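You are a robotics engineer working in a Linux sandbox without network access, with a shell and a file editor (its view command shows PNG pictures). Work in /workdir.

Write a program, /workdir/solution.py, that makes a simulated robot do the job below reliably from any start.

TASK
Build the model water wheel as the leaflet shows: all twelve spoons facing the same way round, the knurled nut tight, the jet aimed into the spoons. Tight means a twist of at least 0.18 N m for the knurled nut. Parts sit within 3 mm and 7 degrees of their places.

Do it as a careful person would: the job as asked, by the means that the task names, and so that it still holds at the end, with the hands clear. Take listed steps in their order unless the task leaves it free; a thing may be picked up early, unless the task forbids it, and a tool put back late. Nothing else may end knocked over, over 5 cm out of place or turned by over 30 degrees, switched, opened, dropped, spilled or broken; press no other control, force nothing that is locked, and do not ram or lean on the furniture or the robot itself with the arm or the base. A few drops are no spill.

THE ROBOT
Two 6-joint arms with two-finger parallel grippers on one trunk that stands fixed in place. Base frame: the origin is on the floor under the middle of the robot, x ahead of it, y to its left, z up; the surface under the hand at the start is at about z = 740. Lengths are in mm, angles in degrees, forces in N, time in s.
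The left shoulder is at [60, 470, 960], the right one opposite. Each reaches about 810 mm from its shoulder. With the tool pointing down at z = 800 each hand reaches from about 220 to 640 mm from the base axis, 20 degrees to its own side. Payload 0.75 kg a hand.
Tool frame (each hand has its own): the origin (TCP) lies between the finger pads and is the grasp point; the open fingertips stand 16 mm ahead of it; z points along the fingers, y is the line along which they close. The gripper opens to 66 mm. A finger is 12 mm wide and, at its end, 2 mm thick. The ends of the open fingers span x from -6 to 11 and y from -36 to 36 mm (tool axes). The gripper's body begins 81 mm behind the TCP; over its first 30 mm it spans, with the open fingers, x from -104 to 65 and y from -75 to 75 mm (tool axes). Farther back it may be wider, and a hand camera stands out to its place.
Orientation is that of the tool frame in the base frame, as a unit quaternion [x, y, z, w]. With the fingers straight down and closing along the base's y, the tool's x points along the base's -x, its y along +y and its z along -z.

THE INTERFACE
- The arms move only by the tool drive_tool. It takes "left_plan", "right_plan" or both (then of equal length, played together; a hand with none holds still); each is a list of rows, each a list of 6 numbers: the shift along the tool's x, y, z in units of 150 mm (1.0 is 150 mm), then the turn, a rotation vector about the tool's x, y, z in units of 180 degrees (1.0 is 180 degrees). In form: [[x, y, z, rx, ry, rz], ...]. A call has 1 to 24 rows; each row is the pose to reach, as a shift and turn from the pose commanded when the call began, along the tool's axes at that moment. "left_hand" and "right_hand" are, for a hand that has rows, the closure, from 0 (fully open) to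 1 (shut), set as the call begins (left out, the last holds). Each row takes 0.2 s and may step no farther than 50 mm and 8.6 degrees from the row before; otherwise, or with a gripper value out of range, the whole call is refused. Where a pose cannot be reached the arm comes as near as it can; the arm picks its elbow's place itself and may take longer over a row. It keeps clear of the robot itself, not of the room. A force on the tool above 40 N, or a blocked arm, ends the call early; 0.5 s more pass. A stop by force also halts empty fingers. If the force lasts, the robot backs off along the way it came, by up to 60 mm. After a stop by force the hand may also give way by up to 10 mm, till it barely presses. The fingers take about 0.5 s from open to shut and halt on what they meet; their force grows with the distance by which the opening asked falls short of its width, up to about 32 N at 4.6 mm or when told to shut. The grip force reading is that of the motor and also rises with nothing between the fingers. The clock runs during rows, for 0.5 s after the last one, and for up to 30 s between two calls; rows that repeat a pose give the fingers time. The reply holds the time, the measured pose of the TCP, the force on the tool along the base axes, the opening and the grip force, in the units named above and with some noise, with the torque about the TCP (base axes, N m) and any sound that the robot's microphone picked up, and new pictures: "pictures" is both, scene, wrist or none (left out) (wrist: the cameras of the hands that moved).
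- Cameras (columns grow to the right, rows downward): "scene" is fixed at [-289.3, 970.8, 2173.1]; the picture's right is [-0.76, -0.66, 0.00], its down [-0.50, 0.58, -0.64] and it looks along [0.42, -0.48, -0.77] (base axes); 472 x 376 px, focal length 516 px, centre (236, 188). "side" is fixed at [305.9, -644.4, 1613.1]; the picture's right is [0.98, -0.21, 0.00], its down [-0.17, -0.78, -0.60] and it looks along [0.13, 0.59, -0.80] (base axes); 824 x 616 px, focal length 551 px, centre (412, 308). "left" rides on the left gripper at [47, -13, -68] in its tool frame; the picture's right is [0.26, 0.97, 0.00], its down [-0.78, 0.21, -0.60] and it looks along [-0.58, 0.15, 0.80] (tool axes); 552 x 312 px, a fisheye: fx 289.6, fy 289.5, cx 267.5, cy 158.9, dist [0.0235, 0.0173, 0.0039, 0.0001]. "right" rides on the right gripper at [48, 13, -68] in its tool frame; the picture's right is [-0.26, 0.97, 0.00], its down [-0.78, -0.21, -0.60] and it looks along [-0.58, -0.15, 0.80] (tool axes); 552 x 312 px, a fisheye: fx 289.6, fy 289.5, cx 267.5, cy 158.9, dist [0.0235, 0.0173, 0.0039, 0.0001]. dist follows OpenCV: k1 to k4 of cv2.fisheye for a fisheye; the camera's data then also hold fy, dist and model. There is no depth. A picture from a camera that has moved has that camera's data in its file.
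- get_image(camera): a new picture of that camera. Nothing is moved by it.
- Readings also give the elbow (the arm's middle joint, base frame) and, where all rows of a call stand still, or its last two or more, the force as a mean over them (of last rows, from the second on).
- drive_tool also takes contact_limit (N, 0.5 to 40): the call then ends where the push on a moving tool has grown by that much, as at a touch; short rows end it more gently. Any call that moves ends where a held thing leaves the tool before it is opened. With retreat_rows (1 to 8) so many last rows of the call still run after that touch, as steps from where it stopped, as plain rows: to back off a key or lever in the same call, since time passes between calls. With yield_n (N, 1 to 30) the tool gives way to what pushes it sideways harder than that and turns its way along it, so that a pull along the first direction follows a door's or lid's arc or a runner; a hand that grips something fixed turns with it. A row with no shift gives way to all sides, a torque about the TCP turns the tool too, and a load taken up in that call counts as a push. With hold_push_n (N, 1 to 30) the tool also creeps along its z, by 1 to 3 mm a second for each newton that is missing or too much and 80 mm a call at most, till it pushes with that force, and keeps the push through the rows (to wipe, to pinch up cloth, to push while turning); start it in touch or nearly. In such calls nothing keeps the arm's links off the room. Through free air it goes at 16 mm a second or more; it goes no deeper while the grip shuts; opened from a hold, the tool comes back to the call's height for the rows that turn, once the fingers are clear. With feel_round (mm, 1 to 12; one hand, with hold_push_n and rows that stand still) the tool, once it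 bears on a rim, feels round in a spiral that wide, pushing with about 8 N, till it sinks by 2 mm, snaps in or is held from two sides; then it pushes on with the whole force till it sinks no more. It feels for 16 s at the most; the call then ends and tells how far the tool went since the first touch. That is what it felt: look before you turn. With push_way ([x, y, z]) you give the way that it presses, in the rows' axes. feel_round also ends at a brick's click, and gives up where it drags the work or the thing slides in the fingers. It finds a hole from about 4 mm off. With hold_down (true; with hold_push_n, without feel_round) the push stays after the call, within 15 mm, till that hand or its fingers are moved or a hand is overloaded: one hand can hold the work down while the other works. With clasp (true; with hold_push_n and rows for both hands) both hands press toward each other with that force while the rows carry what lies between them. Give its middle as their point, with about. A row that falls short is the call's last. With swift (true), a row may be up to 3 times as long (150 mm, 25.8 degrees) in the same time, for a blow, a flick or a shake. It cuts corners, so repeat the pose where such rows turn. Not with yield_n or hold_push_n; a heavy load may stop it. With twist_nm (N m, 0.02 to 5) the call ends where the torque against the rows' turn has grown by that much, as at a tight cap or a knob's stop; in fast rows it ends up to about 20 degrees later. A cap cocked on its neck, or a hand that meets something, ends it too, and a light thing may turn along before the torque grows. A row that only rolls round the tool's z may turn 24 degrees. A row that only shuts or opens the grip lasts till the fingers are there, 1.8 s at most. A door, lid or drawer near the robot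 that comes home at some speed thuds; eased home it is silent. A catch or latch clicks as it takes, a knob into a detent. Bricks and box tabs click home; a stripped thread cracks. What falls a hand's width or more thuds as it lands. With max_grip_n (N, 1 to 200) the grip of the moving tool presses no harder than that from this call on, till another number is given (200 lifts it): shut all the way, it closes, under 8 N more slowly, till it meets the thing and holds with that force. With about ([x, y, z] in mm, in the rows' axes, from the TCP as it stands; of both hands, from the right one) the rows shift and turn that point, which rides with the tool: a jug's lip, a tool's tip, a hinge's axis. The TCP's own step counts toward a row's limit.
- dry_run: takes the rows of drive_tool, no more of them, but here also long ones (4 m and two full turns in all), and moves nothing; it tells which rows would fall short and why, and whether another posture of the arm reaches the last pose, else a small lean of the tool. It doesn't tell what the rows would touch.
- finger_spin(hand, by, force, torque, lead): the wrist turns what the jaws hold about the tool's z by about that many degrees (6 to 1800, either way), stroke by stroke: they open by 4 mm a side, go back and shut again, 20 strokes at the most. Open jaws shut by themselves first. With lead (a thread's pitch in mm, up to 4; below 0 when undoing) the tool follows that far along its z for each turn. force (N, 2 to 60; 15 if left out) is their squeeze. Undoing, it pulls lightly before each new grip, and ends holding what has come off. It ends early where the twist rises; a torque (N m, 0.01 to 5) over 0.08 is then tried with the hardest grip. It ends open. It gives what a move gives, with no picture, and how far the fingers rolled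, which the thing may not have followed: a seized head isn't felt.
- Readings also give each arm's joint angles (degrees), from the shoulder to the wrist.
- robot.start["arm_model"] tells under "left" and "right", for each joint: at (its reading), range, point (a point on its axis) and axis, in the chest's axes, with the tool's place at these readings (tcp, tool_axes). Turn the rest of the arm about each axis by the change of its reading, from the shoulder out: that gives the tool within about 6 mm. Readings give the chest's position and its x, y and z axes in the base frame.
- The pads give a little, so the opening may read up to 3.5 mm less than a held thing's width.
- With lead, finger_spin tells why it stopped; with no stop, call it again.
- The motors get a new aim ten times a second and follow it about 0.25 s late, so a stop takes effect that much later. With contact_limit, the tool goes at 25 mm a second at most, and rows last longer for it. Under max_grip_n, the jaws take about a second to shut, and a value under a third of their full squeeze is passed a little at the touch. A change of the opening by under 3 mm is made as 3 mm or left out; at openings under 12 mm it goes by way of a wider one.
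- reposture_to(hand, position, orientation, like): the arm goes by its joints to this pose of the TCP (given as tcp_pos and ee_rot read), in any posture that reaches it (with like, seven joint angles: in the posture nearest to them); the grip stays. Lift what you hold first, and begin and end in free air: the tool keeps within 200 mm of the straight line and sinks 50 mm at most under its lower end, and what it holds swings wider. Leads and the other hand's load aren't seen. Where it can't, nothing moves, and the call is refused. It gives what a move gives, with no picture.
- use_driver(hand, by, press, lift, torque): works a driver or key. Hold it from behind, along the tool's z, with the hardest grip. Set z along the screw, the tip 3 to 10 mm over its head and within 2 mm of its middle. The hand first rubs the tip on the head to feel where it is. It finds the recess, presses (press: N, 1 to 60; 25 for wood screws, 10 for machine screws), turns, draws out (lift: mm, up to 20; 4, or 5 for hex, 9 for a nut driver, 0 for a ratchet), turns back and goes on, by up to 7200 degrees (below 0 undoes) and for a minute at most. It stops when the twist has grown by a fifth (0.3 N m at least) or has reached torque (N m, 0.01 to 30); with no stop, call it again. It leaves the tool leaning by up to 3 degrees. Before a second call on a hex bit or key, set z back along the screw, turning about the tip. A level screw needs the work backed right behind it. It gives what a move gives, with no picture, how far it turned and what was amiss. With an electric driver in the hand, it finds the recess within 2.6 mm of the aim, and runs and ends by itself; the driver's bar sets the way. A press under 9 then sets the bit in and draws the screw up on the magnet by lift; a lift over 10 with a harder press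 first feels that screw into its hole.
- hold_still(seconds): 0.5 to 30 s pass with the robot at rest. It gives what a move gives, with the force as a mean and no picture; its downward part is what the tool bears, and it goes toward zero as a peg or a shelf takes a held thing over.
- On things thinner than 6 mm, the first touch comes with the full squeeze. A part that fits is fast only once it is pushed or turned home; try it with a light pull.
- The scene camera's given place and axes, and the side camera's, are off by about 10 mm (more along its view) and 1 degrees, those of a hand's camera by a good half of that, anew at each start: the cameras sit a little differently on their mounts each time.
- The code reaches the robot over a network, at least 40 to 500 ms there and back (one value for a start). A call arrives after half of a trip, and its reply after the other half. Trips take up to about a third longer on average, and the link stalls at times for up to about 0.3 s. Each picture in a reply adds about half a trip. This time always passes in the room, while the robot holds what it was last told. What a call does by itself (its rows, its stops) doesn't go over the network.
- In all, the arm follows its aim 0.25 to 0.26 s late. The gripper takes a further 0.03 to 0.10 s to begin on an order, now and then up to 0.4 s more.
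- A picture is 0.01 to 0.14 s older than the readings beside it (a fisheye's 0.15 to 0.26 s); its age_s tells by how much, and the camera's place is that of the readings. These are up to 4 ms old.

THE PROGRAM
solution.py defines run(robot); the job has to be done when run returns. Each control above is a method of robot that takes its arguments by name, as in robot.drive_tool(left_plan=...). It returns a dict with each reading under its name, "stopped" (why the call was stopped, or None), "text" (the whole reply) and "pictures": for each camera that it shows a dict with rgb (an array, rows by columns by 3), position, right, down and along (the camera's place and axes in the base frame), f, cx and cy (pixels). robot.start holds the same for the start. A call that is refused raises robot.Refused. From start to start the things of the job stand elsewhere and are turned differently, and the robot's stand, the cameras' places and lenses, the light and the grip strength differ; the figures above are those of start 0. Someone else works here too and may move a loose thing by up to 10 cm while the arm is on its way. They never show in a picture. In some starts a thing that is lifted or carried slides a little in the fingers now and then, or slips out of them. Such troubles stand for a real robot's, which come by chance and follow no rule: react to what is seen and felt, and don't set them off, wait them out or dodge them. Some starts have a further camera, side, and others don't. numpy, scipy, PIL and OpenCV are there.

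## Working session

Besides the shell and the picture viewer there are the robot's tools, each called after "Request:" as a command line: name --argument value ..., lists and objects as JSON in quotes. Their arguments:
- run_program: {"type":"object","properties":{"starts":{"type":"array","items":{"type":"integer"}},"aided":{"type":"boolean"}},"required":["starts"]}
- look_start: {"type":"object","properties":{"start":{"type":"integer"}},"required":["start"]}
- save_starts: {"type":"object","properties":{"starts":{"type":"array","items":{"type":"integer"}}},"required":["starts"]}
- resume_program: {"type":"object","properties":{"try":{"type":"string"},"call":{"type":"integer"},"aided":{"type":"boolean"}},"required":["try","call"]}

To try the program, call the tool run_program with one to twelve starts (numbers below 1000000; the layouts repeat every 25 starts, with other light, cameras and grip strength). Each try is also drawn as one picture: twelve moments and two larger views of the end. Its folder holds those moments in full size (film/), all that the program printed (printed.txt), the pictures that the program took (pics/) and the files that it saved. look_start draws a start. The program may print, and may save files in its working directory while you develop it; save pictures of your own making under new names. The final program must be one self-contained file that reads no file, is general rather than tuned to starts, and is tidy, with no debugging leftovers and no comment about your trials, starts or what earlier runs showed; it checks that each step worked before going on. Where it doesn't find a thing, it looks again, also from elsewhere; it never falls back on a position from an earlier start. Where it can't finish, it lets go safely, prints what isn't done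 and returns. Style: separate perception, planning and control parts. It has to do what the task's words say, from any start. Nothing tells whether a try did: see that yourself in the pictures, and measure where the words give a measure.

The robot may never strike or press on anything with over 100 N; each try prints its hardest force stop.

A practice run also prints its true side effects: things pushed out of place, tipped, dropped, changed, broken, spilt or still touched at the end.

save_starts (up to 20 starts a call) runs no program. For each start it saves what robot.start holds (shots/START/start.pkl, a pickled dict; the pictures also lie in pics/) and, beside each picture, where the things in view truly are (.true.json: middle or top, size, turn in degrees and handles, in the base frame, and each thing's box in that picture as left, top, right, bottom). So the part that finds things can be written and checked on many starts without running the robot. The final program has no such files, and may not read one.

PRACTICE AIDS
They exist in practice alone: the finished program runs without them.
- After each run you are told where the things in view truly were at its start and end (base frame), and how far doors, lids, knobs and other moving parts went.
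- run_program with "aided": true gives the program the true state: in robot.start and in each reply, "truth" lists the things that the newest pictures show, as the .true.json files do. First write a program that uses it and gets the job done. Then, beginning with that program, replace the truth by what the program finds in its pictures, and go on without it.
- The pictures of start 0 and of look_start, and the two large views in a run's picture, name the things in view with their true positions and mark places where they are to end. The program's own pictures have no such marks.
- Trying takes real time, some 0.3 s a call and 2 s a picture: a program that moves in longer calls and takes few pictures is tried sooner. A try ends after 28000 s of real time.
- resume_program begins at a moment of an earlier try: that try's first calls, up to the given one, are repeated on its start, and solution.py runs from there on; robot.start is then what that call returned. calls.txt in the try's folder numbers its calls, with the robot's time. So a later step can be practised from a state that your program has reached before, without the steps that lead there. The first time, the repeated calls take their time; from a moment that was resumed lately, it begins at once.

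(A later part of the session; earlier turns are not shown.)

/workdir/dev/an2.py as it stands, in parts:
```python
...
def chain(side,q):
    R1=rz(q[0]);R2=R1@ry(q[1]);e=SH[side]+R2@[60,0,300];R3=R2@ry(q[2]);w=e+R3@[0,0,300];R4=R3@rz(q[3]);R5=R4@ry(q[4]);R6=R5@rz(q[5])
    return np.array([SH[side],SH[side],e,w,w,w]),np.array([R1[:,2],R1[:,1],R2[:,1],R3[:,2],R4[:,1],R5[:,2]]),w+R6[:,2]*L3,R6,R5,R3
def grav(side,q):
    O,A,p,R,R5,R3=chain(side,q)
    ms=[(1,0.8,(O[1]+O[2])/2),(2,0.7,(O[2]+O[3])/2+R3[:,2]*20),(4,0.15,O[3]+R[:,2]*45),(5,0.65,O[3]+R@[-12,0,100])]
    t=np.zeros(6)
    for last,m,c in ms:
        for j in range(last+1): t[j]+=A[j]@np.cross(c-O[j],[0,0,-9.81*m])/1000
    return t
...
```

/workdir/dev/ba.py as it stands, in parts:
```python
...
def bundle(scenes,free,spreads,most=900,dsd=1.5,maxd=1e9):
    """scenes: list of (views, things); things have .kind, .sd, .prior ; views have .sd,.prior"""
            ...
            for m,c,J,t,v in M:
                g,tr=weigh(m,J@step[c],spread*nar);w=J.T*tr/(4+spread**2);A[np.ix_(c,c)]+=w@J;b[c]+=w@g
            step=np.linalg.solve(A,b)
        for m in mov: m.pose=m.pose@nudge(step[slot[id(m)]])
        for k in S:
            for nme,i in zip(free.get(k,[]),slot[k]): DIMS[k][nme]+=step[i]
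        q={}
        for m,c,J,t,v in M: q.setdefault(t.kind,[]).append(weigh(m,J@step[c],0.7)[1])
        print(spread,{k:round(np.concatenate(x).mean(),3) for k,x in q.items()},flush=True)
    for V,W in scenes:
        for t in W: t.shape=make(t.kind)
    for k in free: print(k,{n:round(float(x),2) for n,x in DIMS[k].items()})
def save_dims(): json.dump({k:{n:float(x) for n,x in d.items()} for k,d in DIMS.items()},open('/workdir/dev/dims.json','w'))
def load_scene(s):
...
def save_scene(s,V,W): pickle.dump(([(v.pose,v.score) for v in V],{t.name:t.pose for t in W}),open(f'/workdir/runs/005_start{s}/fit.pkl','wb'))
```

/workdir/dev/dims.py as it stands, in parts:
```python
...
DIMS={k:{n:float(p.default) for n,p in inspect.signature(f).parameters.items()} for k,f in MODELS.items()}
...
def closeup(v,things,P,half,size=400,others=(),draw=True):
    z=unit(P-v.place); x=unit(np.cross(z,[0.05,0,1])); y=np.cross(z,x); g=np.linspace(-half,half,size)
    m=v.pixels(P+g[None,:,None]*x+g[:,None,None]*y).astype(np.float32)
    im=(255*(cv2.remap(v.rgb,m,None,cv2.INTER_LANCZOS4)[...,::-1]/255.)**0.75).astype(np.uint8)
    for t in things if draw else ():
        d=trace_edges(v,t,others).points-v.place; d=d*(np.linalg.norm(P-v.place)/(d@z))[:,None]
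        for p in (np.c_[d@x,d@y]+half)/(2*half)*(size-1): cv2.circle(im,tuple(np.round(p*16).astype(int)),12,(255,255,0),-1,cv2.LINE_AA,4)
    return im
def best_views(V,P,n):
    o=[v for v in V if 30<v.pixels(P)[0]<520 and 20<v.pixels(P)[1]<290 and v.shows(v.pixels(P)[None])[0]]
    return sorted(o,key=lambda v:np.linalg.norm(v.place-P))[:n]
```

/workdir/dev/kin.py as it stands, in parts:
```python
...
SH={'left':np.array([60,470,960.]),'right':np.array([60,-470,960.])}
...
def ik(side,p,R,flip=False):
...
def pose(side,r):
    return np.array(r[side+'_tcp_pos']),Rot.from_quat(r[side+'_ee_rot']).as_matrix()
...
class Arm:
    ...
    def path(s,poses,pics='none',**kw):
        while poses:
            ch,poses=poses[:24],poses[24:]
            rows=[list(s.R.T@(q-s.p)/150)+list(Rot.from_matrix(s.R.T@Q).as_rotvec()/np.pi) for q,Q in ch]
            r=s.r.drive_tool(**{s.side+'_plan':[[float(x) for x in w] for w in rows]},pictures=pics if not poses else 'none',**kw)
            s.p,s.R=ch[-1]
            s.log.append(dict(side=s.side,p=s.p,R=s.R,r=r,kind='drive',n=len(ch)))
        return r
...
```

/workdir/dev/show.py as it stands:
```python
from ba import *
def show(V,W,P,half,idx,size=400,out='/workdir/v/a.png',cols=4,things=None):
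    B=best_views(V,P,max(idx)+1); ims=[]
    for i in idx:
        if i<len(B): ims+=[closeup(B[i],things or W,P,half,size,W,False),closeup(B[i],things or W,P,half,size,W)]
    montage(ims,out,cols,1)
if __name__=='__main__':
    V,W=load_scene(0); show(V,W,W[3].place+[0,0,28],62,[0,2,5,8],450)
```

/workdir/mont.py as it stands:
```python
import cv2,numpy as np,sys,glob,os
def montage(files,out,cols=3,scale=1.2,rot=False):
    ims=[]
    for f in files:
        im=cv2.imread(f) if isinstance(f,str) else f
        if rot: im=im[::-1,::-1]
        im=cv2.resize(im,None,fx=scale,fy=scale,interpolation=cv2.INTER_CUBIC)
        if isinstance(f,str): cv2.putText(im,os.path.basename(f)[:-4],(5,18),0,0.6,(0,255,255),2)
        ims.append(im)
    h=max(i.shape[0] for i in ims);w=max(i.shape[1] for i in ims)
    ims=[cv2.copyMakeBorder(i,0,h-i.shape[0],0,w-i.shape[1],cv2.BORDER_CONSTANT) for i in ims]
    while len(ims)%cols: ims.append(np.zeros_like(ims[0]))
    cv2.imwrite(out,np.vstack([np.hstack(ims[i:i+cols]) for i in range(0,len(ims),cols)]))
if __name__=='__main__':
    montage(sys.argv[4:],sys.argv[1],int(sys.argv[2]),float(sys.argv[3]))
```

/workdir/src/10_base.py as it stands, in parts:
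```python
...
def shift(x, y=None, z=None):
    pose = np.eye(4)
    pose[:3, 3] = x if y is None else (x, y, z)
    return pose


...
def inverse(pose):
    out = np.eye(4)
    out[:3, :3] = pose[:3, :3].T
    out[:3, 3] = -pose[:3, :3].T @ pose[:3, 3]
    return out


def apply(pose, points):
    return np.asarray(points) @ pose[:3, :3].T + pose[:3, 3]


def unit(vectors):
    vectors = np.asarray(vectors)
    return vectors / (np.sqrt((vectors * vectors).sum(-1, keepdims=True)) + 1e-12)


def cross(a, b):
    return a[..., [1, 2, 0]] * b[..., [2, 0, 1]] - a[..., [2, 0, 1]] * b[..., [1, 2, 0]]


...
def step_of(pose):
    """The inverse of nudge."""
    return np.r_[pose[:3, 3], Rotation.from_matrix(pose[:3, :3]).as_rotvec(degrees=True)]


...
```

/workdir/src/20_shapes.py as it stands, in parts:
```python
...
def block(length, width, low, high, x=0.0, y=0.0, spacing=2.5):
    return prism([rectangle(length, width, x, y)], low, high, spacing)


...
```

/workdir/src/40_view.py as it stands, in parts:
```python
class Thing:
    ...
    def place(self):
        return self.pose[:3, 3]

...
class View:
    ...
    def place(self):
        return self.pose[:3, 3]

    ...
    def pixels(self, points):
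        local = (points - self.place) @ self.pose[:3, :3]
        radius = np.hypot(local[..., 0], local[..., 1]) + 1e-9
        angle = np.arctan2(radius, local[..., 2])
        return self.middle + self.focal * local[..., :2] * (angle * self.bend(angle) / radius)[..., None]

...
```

View /workdir/v/a.png

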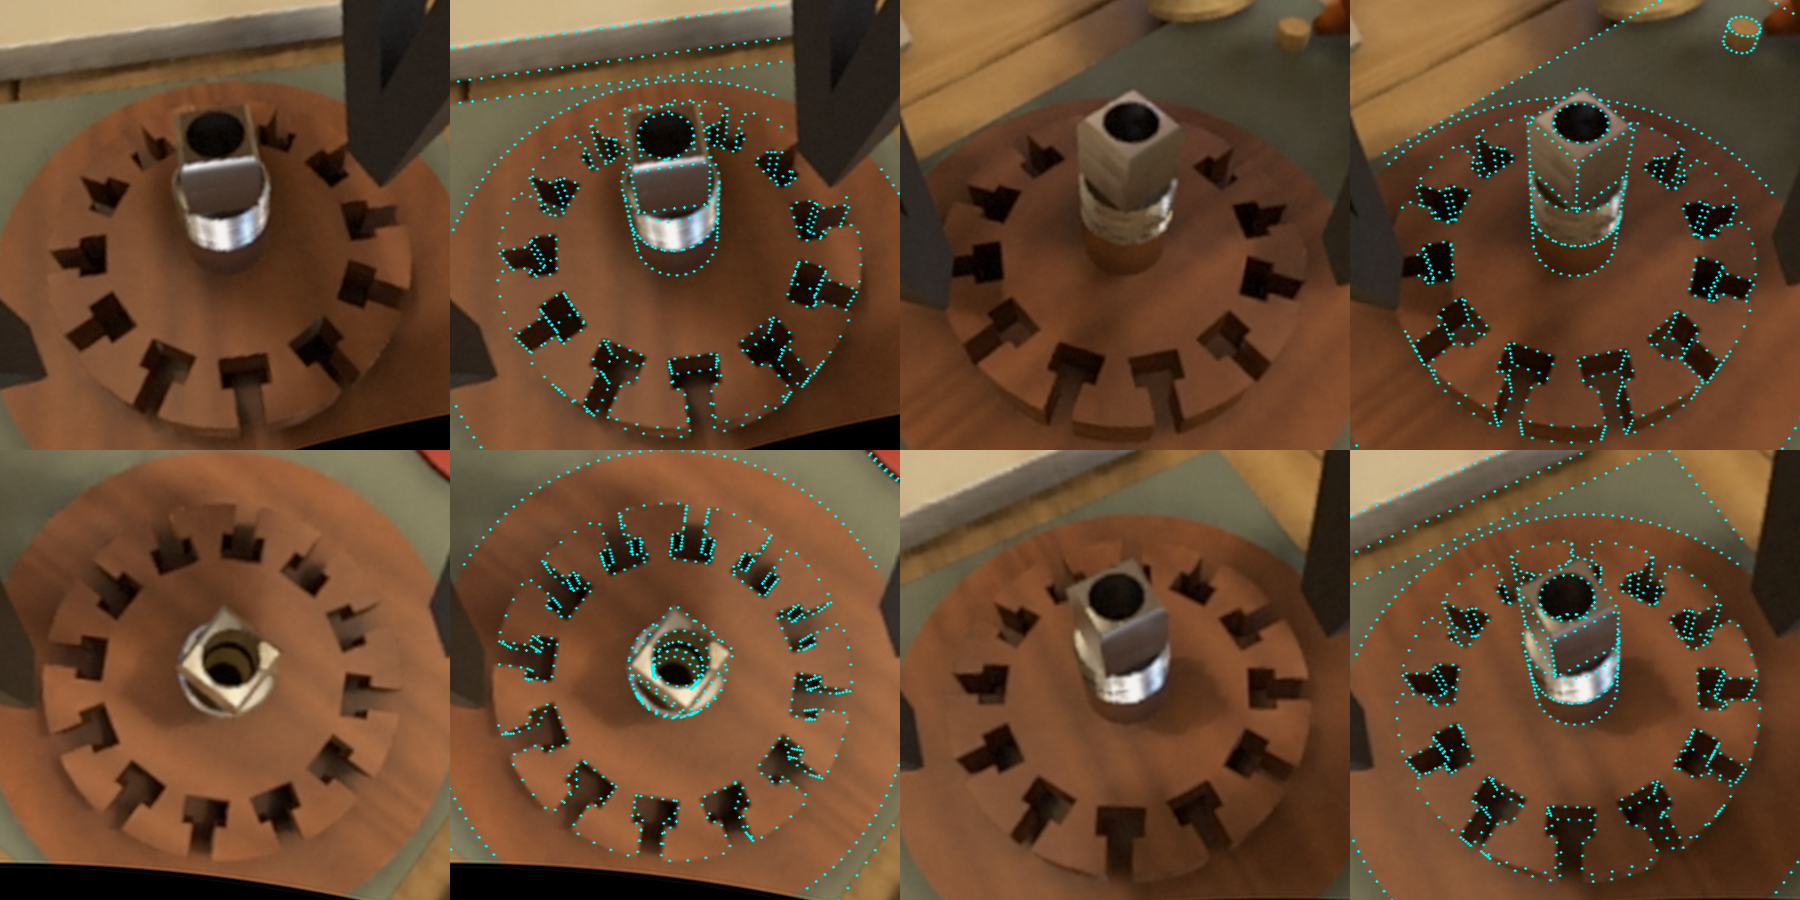

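```bash
cd /workdir; export OMP_NUM_THREADS=1 OPENBLAS_NUM_THREADS=1; cat > dev/an5.py <<'E'
from ba import *
sc={s:load_scene(s) for s in(0,5,12)}
for V,W in sc.values():
    for t in W:
        t.sd=np.array([.3,.3,.01,.01,.01,.5]) if t.kind in('hub','stand','cover') else np.array([20,20,.01,.01,.01,3])
    for v in V: v.pose=shift(0,0,2)@v.pose
for k,names in dict(stand='h z0 z1 zt sh',hub='f zd zc zt',cover='f').items():
    for n in names.split(): DIMS[k][n]+=2
DIMS['rack'].update(h=10,pw=4,py=6,L=300,W=260);DIMS['tray'].update(h=10,L=300,W=260);DIMS['stand']['top']=106;DIMS['hub']['top']=69;DIMS['cover']['top']=16
fixed=dict(stand=['L','W','top'],hub=['top'],cover=['top'],rack=['h'],tray=['h'])
free={k:[n for n in DIMS[k] if n not in f] for k,f in fixed.items()}
bundle([([v for v in V if v.score>0.3],W) for V,W in sc.values()],free,[5,4,3,2,2,2,1.5,1.5,1.2,1.2],dsd=2)
save_dims()
for s,(V,W) in sc.items():
    save_scene(s,V,W)
    for t in W: print(s,t.name,step_of(t.pose))
E
sed -i 's/round(np.concatenate(x).mean(),3)/round(float(np.concatenate(x).mean()),3)/' dev/ba.py
python3 dev/an5.py
cat > dev/an6.py <<'E'
from ba import *
import kin; from an2 import chain,grav,SH
def design(v,kinds):
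    side=v.side;O,A,p,R,_,_=chain(side,v.q); J=np.r_[np.cross(A,p-O).T*np.pi/180,A.T]; t=grav(side,v.q); qc=kin.ik(side,*v.cmd)
    cols={'off':J,'tool':np.block([[R,np.zeros((3,3))],[np.zeros((3,3)),R]]),'comp':(J*t)[:,1:5],'sgn':(J*np.tanh(t/0.03))[:,[3,5]],'comp6':(J*t)[:,5:],
          'base':np.block([[np.eye(3),np.cross(np.eye(3)[:2],p-SH[side]).T*np.pi/180],[np.zeros((3,3)),np.eye(3)[:,:2]]]),
          'gain':J*(v.q-[0,20,90,0,70,0])/100,'sin':np.c_[J*np.sin(np.radians(v.q)),J*np.cos(np.radians(v.q))],'fric':J*(qc-v.q),'dir':J*np.sign(v.dq),
          'len':np.r_[np.array([unit(O[2]-O[1]),unit(O[3]-O[2])]).T,np.zeros((3,2))]}
    return np.hstack([cols[k] for k in kinds])
def errors(s,side):
    V,W=load_scene(s); U=[v for v in V if v.side==side]
    for a,b in zip([U[0]]+U,U): b.dq=b.q-a.q
    E=[];G=[]
    for v in U:
        D=v.pose@inverse(v.read); p=v.tool[:3,3]; E.append(np.r_[apply(D,p)-p,step_of(D)[3:]])
    return U,np.array(E)
if __name__=='__main__':
  for s in(0,5,12):
    for side in('right','left'):
        U,E=errors(s,side); print(s,side,len(U),'mean',E.mean(0),'sd',E.std(0))
        w=np.array([1,1,1,3,3,3.]);b=['off','tool','base']
        for kinds in(b,b+['comp'],b+['comp','sgn'],b+['comp','gain'],b+['comp','sin'],b+['comp','dir']):
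            D=np.array([design(v,kinds) for v in U]);k=np.ones(len(U))
            for it in range(6):
                A=(D*w[:,None]*k[:,None,None]).reshape(-1,D.shape[2])
                x=np.linalg.solve(A.T@A+np.eye(A.shape[1])*0.05,A.T@(E*w*k[:,None]).ravel()); r=E-D@x; k=1/np.sqrt(1+((r*w)**2).sum(1)/16)
            print('  ',kinds[3:],'mad',1.48*np.median(np.abs(r),0),x[17:] if len(kinds)<6 else '')
            if len(kinds)==4: print('        ',x[:17])
E
python3 dev/an6.py
```

```text
5 {'tray': 0.571, 'stand': 0.57, 'hub': 0.427, 'cover': 0.587, 'rack': 0.349}
4 {'tray': 0.6, 'stand': 0.583, 'hub': 0.464, 'cover': 0.607, 'rack': 0.363}
3 {'tray': 0.608, 'stand': 0.594, 'hub': 0.453, 'cover': 0.611, 'rack': 0.381}
2 {'tray': 0.68, 'stand': 0.663, 'hub': 0.55, 'cover': 0.658, 'rack': 0.499}
2 {'tray': 0.68, 'stand': 0.667, 'hub': 0.558, 'cover': 0.659, 'rack': 0.51}
2 {'tray': 0.68, 'stand': 0.668, 'hub': 0.551, 'cover': 0.658, 'rack': 0.512}
1.5 {'tray': 0.682, 'stand': 0.669, 'hub': 0.539, 'cover': 0.659, 'rack': 0.516}
1.5 {'tray': 0.682, 'stand': 0.669, 'hub': 0.541, 'cover': 0.658, 'rack': 0.517}
1.2 {'tray': 0.684, 'stand': 0.669, 'hub': 0.541, 'cover': 0.657, 'rack': 0.52}
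1.2 {'tray': 0.684, 'stand': 0.669, 'hub': 0.542, 'cover': 0.658, 'rack': 0.521}
stand {'L': 240.0, 'W': 260.0, 'h': 19.39, 'r0': 29.58, 'z0': 20.32, 'r1': 21.91, 'z1': 33.38, 'ra': 5.88, 'top': 106.0, 'rt': 3.25, 'zt': 101.28, 'sx': -93.28, 'sy': 104.36, 'so': 39.32, 'si': 18.78, 'sh': 39.2}
hub {'R': 76.07, 'f': 5.78, 'rd': 51.88, 'zd': 21.87, 'nw': 3.36, 'tw': 13.07, 'r0': 34.81, 'r1': 34.6, 'rc': 11.72, 'zc': 37.33, 'rt': 11.7, 'zt': 52.15, 'sq': 16.38, 'top': 69.0, 'bore': 5.95}
cover {'R': 52.15, 'f': 3.45, 'rb': 23.67, 'top': 16.0, 'bore': 11.91}
rack {'L': 298.55, 'W': 259.01, 'h': 10.0, 'bl': 43.29, 'bw': 18.2, 'bh': 5.54, 'x1': 26.82, 'x0': -103.35, 'pl': 9.71, 'pw': -0.1, 'py': 8.29, 'px': -3.49, 'ph': 12.5}
tray {'L': 298.94, 'W': 259.41, 'h': 10.0, 'hx': 22.21, 'hy': -87.96, 'ho': 40.21, 'hi': 18.6, 'hh': 19.96, 'ax': -44.92, 'ay': -29.86, 'ar': 10.4, 'ah': 8.15, 'bx': -115.06, 'by': -37.76, 'br': 4.97, 'bh': 6.39, 'cx': 105.15, 'cy': -91.86, 'cr': 6.97, 'ch': 8.16}
0 rack [504.8  310.21 740.     0.01  -0.    -0.05]
0 tray [ 499.14 -270.05  739.99   -0.01   -0.01   -0.48]
0 stand [515.25  10.05 740.01   0.     0.    -0.01]
0 hub [ 564.89 -225.43  750.     -0.      0.     -0.5 ]
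0 cover [ 411.77 -207.04  750.      0.      0.      0.  ]
5 rack [438.4  298.29 740.    -0.     0.     8.83]
5 tray [ 454.89 -340.4   739.99   -0.01   -0.     -0.05]
5 stand [465.17 -39.98 740.    -0.     0.    -0.03]
5 hub [ 520.12 -295.14  750.     -0.      0.     -0.04]
5 cover [ 366.84 -277.98  750.     -0.      0.     -0.  ]
12 rack [405.47 310.58 740.     0.    -0.    -0.12]
12 tray [ 404.56 -290.17  739.99   -0.03   -0.     -0.14]
12 stand [420.3    5.15 740.01  -0.     0.     7.97]
12 hub [ 469.84 -245.23  750.     -0.      0.     -0.16]
12 cover [ 316.63 -227.81  750.     -0.      0.01    0.01]
0 right 55 mean [ 0.05  2.34  0.41  0.19 -1.37  1.73] sd [2.92 3.18 3.4  1.1  0.81 0.51]
   [] mad [0.26 0.28 0.31 0.08 0.11 0.08] []
   ['comp'] mad [0.21 0.25 0.32 0.07 0.09 0.07] [-0.   -0.06 -0.01 -0.24]
         [ 0.08  0.09  0.14 -0.21 -1.33 -0.84 -2.64 -1.94 -2.17  0.14 -0.96 -0.84 -4.13  0.19 -1.04 -0.09 -0.06]
   ['comp', 'sgn'] mad [0.21 0.26 0.32 0.06 0.1  0.07] [-0.   -0.06 -0.04 -0.24  0.   -0.01]
   ['comp', 'gain'] mad [0.19 0.21 0.32 0.08 0.09 0.06] [-0.   -0.05 -0.15 -0.24  0.08  0.06  0.01 -0.12  0.    0.02]
   ['comp', 'sin'] mad [0.19 0.21 0.32 0.08 0.09 0.06] [ 0.01 -0.07 -0.16 -0.21  0.01 -0.05  0.03 -0.08  0.08  0.03 -0.07 -0.05 -0.01  0.07  0.03  0.01]
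   ['comp', 'dir'] mad [0.21 0.24 0.29 0.08 0.1  0.06] [-0.   -0.07 -0.09 -0.21 -0.   -0.01 -0.02 -0.02 -0.01 -0.02]
0 left 58 mean [-0.02  2.12 -2.83 -1.23  2.32  2.2 ] sd [2.3  3.13 2.05 0.75 0.6  0.73]
   [] mad [0.44 0.5  0.5  0.15 0.12 0.07] []
   ['comp'] mad [0.43 0.49 0.55 0.15 0.14 0.07] [ 0.02 -0.   -0.13 -0.33]
         [ 0.62 -0.85 -0.2  -1.9   2.31 -0.45 -0.38  0.05  2.44  0.18 -0.36 -0.45  5.71  1.4  -2.89 -0.12  0.67]
   ['comp', 'sgn'] mad [0.43 0.49 0.56 0.14 0.14 0.07] [ 0.02  0.   -0.06 -0.34 -0.01 -0.04]
   ['comp', 'gain'] mad [0.39 0.35 0.55 0.16 0.14 0.08] [-0.08  0.01 -0.23 -0.16 -0.22  0.67 -0.03 -0.04  0.21  0.01]
   ['comp', 'sin'] mad [0.39 0.39 0.53 0.16 0.13 0.07] [-0.07  0.01 -0.33 -0.21 -0.31  0.31 -0.06 -0.07  0.15 -0.02  0.38 -0.13  0.03  0.05 -0.03 -0.04]
   ['comp', 'dir'] mad [0.36 0.48 0.49 0.16 0.13 0.06] [ 0.02 -0.01 -0.28 -0.25 -0.01 -0.03 -0.03 -0.05  0.01 -0.02]
5 right 62 mean [-0.12  2.06 -1.48 -2.04 -1.46  1.15] sd [3.31 4.05 2.71 0.95 1.3  0.61]
   [] mad [0.24 0.28 0.37 0.1  0.06 0.07] []
   ['comp'] mad [0.26 0.25 0.34 0.09 0.06 0.07] [ 0.01 -0.04  0.02 -0.08]
         [ 0.96 -0.51 -0.1  -3.09 -0.76  0.68  1.51  4.22  0.32  0.1   0.1   0.68 -3.43  2.26 -2.11 -0.21  0.45]
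   ['comp', 'sgn'] mad [0.26 0.26 0.34 0.09 0.06 0.07] [ 0.01 -0.04  0.01 -0.08  0.   -0.01]
   ['comp', 'gain'] mad [0.26 0.24 0.39 0.1  0.05 0.07] [ 0.04 -0.04 -0.02 -0.19 -0.01 -0.29  0.02 -0.03 -0.11  0.  ]
   ['comp', 'sin'] mad [0.27 0.24 0.35 0.1  0.06 0.06] [ 0.09 -0.11 -0.06 -0.15  0.08 -0.61  0.08 -0.05 -0.02  0.    0.15 -0.26  0.03 -0.07  0.06  0.03]
   ['comp', 'dir'] mad [0.28 0.27 0.38 0.1  0.06 0.07] [ 0.01 -0.05 -0.03 -0.09 -0.   -0.01 -0.02 -0.01 -0.01 -0.01]
5 left 58 mean [-2.47 -0.57 -0.03 -0.26 -1.3  -0.06] sd [ 4.88 10.19  2.1   0.77  0.56  0.35]
   [] mad [0.6  0.53 0.76 0.24 0.17 0.11] []
   ['comp'] mad [0.58 0.48 0.75 0.23 0.18 0.12] [-0.   -0.02 -0.21 -0.27]
         [-0.06 -0.54 -0.06  0.42 -1.21 -0.08  5.83 -0.47 -0.81 -0.1  -0.41 -0.08 -5.23 -1.16 -2.26  0.38  0.34]
   ['comp', 'sgn'] mad [0.59 0.47 0.75 0.22 0.17 0.1 ] [-0.01 -0.01 -0.23 -0.28 -0.   -0.09]
   ['comp', 'gain'] mad [0.61 0.6  0.74 0.2  0.18 0.11] [-0.06  0.08 -0.62 -0.59 -0.24  0.44  0.07 -0.3  -0.35 -0.02]
   ['comp', 'sin'] mad [0.62 0.56 0.67 0.22 0.19 0.09] [-0.03  0.03 -0.88 -0.42 -0.34  0.02  0.21 -0.3  -0.37 -0.02  0.22 -0.27 -0.04 -0.01 -0.01 -0.09]
   ['comp', 'dir'] mad [0.52 0.53 0.74 0.22 0.2  0.1 ] [-0.01 -0.   -0.3  -0.35 -0.02 -0.   -0.04 -0.03 -0.05 -0.03]
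12 right 55 mean [-0.03  0.12 -6.25  0.59  0.62  0.22] sd [1.77 1.38 0.69 0.6  0.53 0.23]
   [] mad [0.22 0.26 0.26 0.11 0.07 0.07] []
   ['comp'] mad [0.25 0.27 0.25 0.09 0.08 0.07] [-0.   -0.03 -0.23 -0.23]
         [-0.36 -0.06 -0.21  0.94  0.49 -0.58 -0.6  -1.21  5.58 -0.4  -0.5  -0.58 -0.55 -0.01 -1.69 -0.    0.14]
   ['comp', 'sgn'] mad [0.22 0.28 0.24 0.09 0.09 0.06] [-0.   -0.03 -0.34 -0.23  0.02 -0.08]
   ['comp', 'gain'] mad [0.24 0.26 0.24 0.09 0.08 0.07] [-0.01  0.02 -0.34 -0.33  0.03  0.18  0.11 -0.09 -0.05  0.01]
   ['comp', 'sin'] mad [0.25 0.26 0.29 0.09 0.09 0.07] [ 0.04 -0.04 -0.44 -0.25 -0.06 -0.25  0.1  -0.09  0.01  0.01 -0.09 -0.36 -0.08  0.12 -0.    0.03]
   ['comp', 'dir'] mad [0.23 0.26 0.26 0.09 0.08 0.06] [-0.   -0.04 -0.28 -0.22 -0.   -0.   -0.01 -0.01 -0.   -0.04]
12 left 58 mean [ 1.35 -0.01  4.56  0.33  0.42  3.04] sd [2.54 2.14 0.94 1.08 1.17 0.43]
   [] mad [0.45 0.31 0.4  0.16 0.14 0.09] []
   ['comp'] mad [0.46 0.3  0.4  0.18 0.14 0.08] [-0.01  0.   -0.18 -0.31]
         [-0.13 -0.39 -0.29  0.25  0.42 -1.78  2.5  -1.92 -4.93 -0.87 -0.68 -1.78  1.35  0.49 -1.48  0.16  0.45]
   ['comp', 'sgn'] mad [0.46 0.29 0.41 0.17 0.15 0.08] [-0.01  0.   -0.14 -0.32 -0.01 -0.08]
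   ['comp', 'gain'] mad [0.46 0.3  0.41 0.19 0.15 0.08] [-0.06  0.02 -0.24 -0.37 -0.02  0.36 -0.1  -0.03 -0.12  0.02]
   ['comp', 'sin'] mad [0.41 0.31 0.37 0.17 0.15 0.06] [-0.06  0.01 -0.37 -0.31 -0.1   0.24  0.12 -0.08  0.02  0.03  0.13 -0.01  0.05  0.08  0.11 -0.03]
   ['comp', 'dir'] mad [0.45 0.29 0.37 0.17 0.16 0.08] [-0.01  0.   -0.24 -0.3  -0.01  0.01 -0.01 -0.02 -0.01 -0.01]
```

```bash
cd /workdir; export OMP_NUM_THREADS=1 OPENBLAS_NUM_THREADS=1
python3 - <<'E'
import sys; sys.path.insert(0,'dev')
from show import *
DIMS['hub'].update(tw=6.3,r1=42.4); save_dims()
V,W=load_scene(0)
ims=[]
for P,half,idx in(([532,210,758],30,(0,2,4,7)),([552,250,764],45,(0,2,4,7)),([499,422,755],45,(0,1,3,5)),([360,387,753],45,(0,1,3,5))):
    B=best_views(V,np.array(P,float),10)
    ims+=[closeup(B[i],W,np.array(P,float),half,380,W,False) for i in idx]
montage(ims,'v/a.png',4,1)
E
```

```text
(no output)
```

View /workdir/v/a.png

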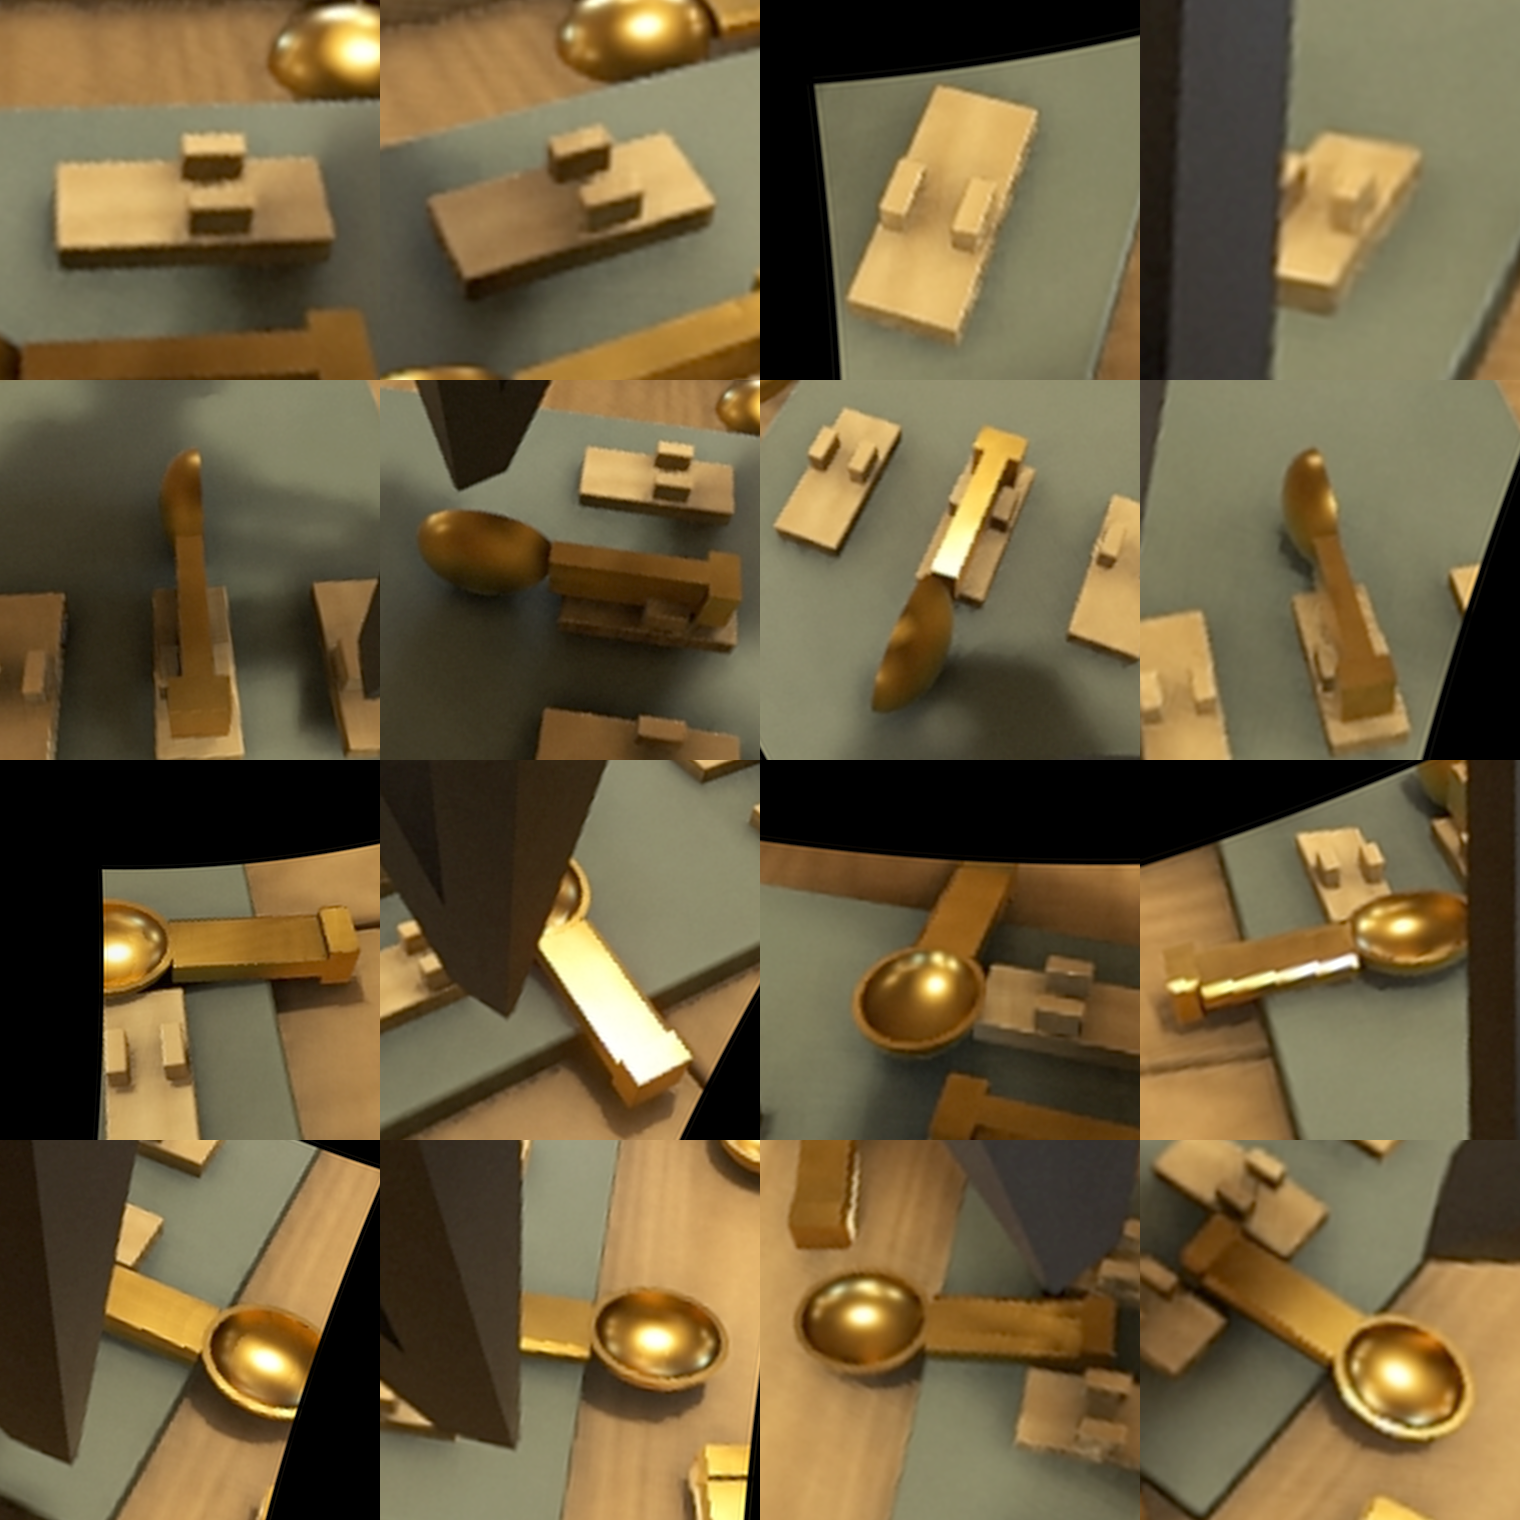

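```bash
cd /workdir; export OMP_NUM_THREADS=1 OPENBLAS_NUM_THREADS=1; python3 - <<'E'
import cv2,numpy as np
from mont import montage
ims=[]
for s in (1,2,3,6,7,8,9,10,11,13,16,23):
    im=cv2.imread(f'shots/{s}/pics/000_left.png')[:220]; f=cv2.GaussianBlur(im.astype(np.float32),(0,0),1)+6
    c=np.log(f[...,1]/f[...,0])
    m=np.median(c[im.max(2)>70])
    ims+=[im,cv2.applyColorMap(np.clip(90+(c-m)*220,0,255).astype(np.uint8),cv2.COLORMAP_TURBO)]
montage(ims,'v/a.png',4,0.8)
E
```

```text
(no output)
```

View /workdir/v/a.png

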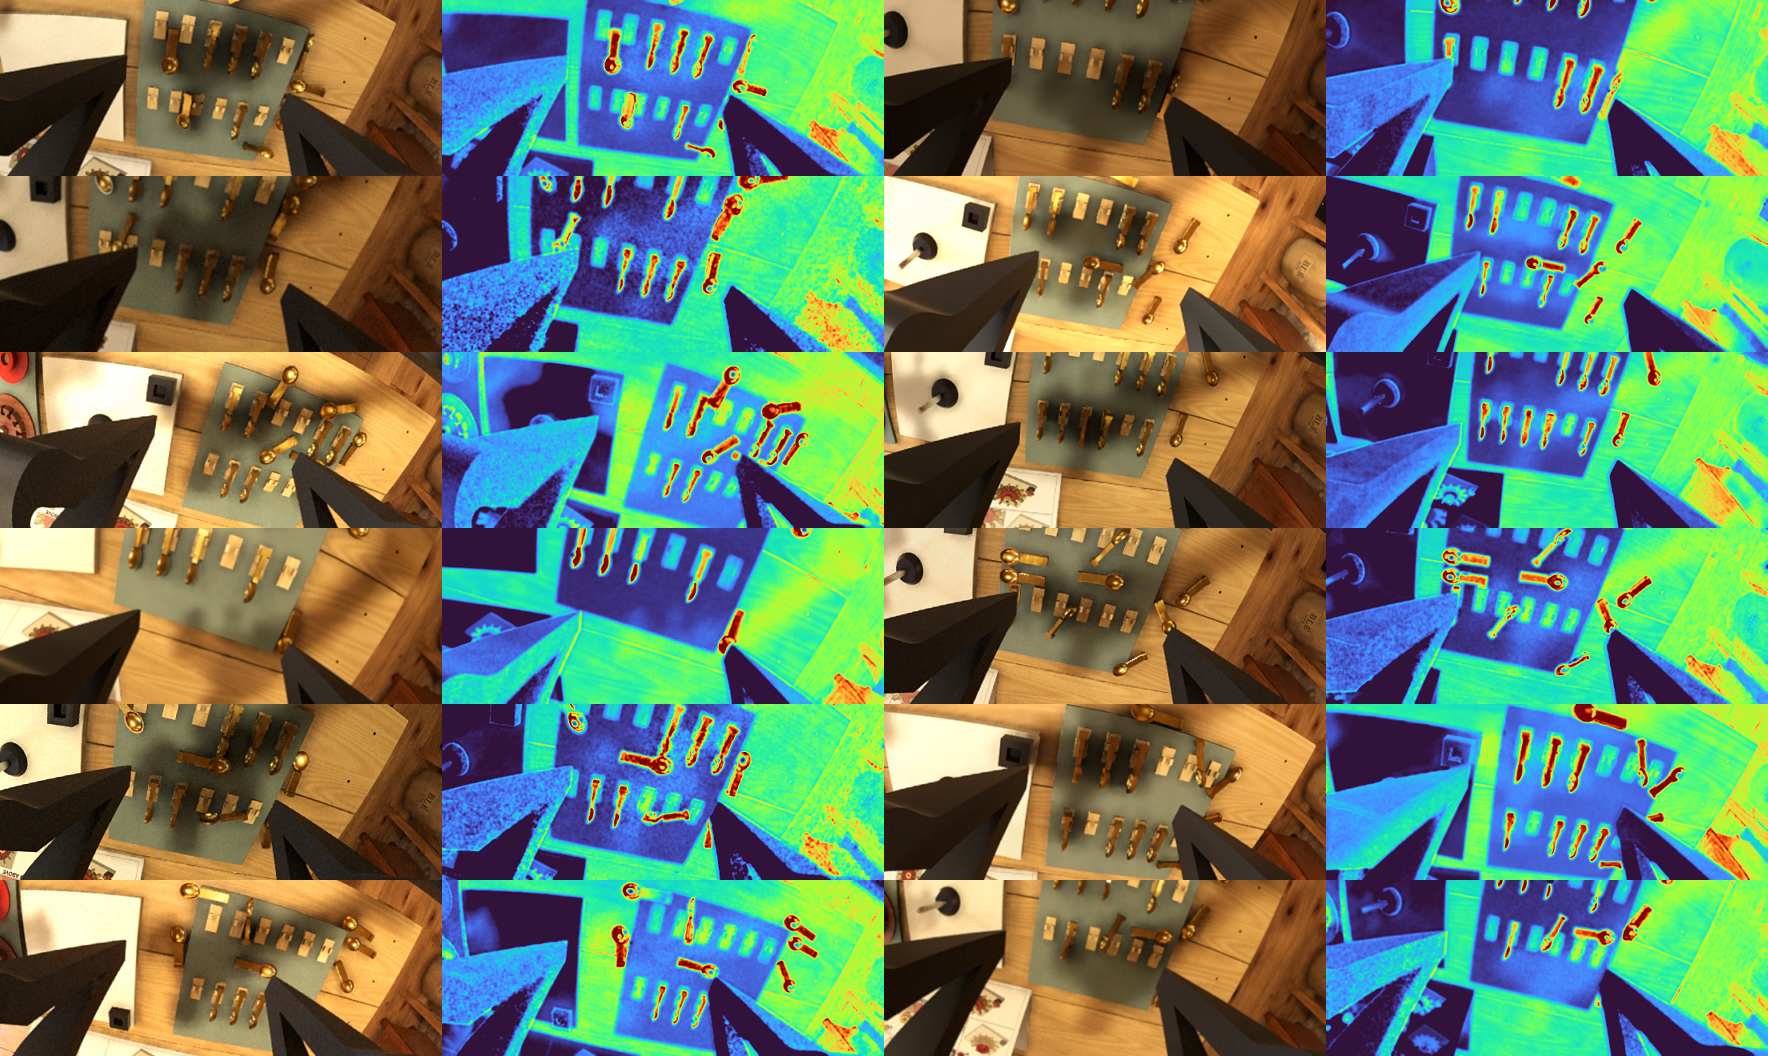

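```bash
cd /workdir; export OMP_NUM_THREADS=1 OPENBLAS_NUM_THREADS=1; python3 - <<'E'
import sys; sys.path.insert(0,'dev')
from show import *
ims=[]
for s in(0,5,12):
    V,W=load_scene(s); P=apply(W[1].pose,[0,-90,10])
    B=[v for v in V if v.side=='right' and np.linalg.norm(v.pixels(P)-[270,100])<130]; B.sort(key=lambda v:-v.place[2])
    for v in B[1:3]:
        im=v.rgb[:240,:,::-1]; f=cv2.GaussianBlur(im.astype(np.float32),(0,0),1)+6
        ims.append(im)
        for c in(np.log(f[...,1]/f[...,0]),np.log(f[...,2]/f[...,1])):
            ims.append(cv2.applyColorMap(np.clip(c*200,0,255).astype(np.uint8),cv2.COLORMAP_TURBO))
montage(ims,'v/a.png',3,0.95)
E
```

```text
(no output)
```

View /workdir/v/a.png

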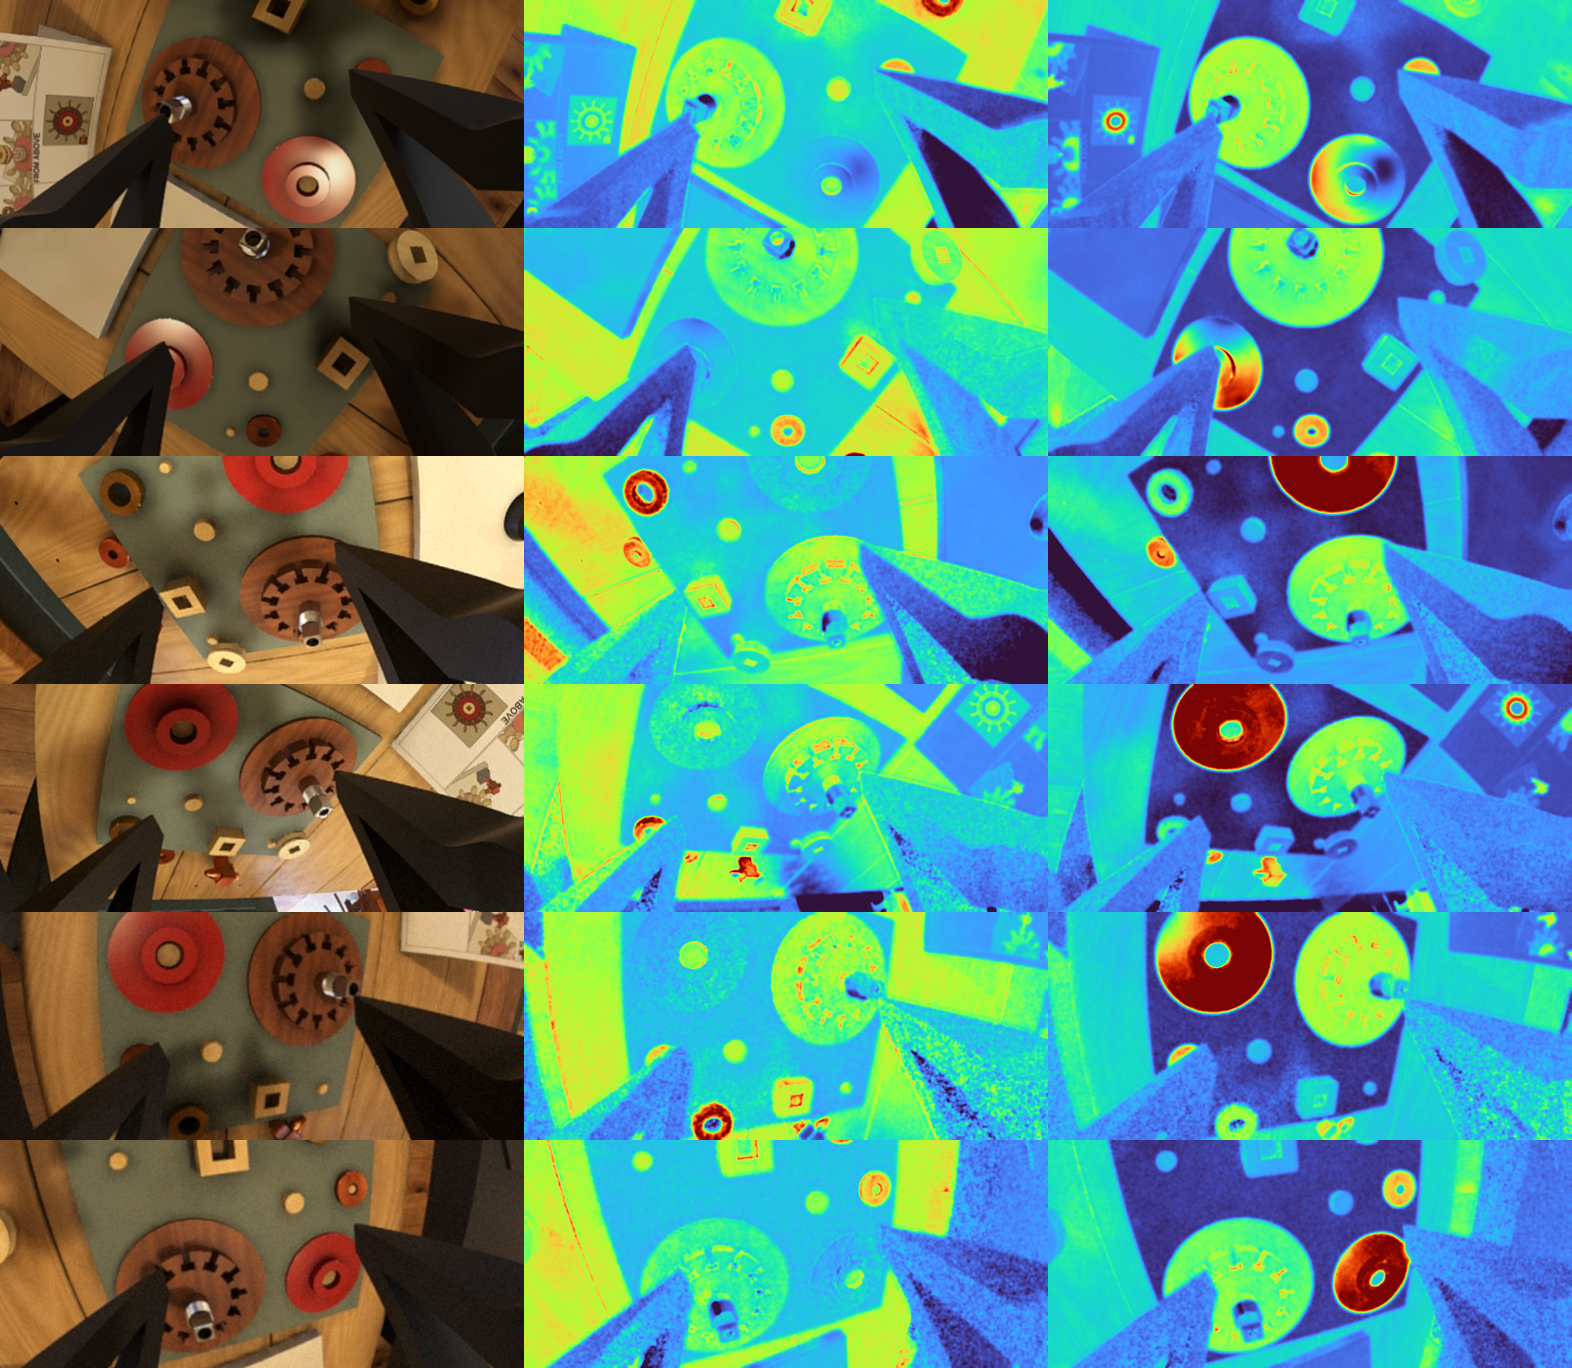

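```bash
cd /workdir; export OMP_NUM_THREADS=1 OPENBLAS_NUM_THREADS=1; python3 - <<'E'
import sys; sys.path.insert(0,'dev')
from show import *
import glob
g=lambda a:np.clip(255*(a/200.)**0.6,0,255).astype(np.uint8)
f=sorted(glob.glob('runs/006_start4/pics/*right.png'))[-6:]
ims=[g(cv2.imread(f[i])) for i in(0,2,3,5)]
for s in(0,12):
    V,W=load_scene(s)
    ims.append(g(np.mean([v.rgb[...,::-1] for v in V if v.side==('right' if s else 'left')],0)))
montage(ims,'v/a.png',2,1.6)
f=sorted(glob.glob('runs/006_start4/pics/*left.png'))[1:]
montage([g(cv2.imread(f[i])[20:260,170:400]) for i in(0,1,3)],'v/b.png',3,2.7)
E
```

```text
(no output)
```

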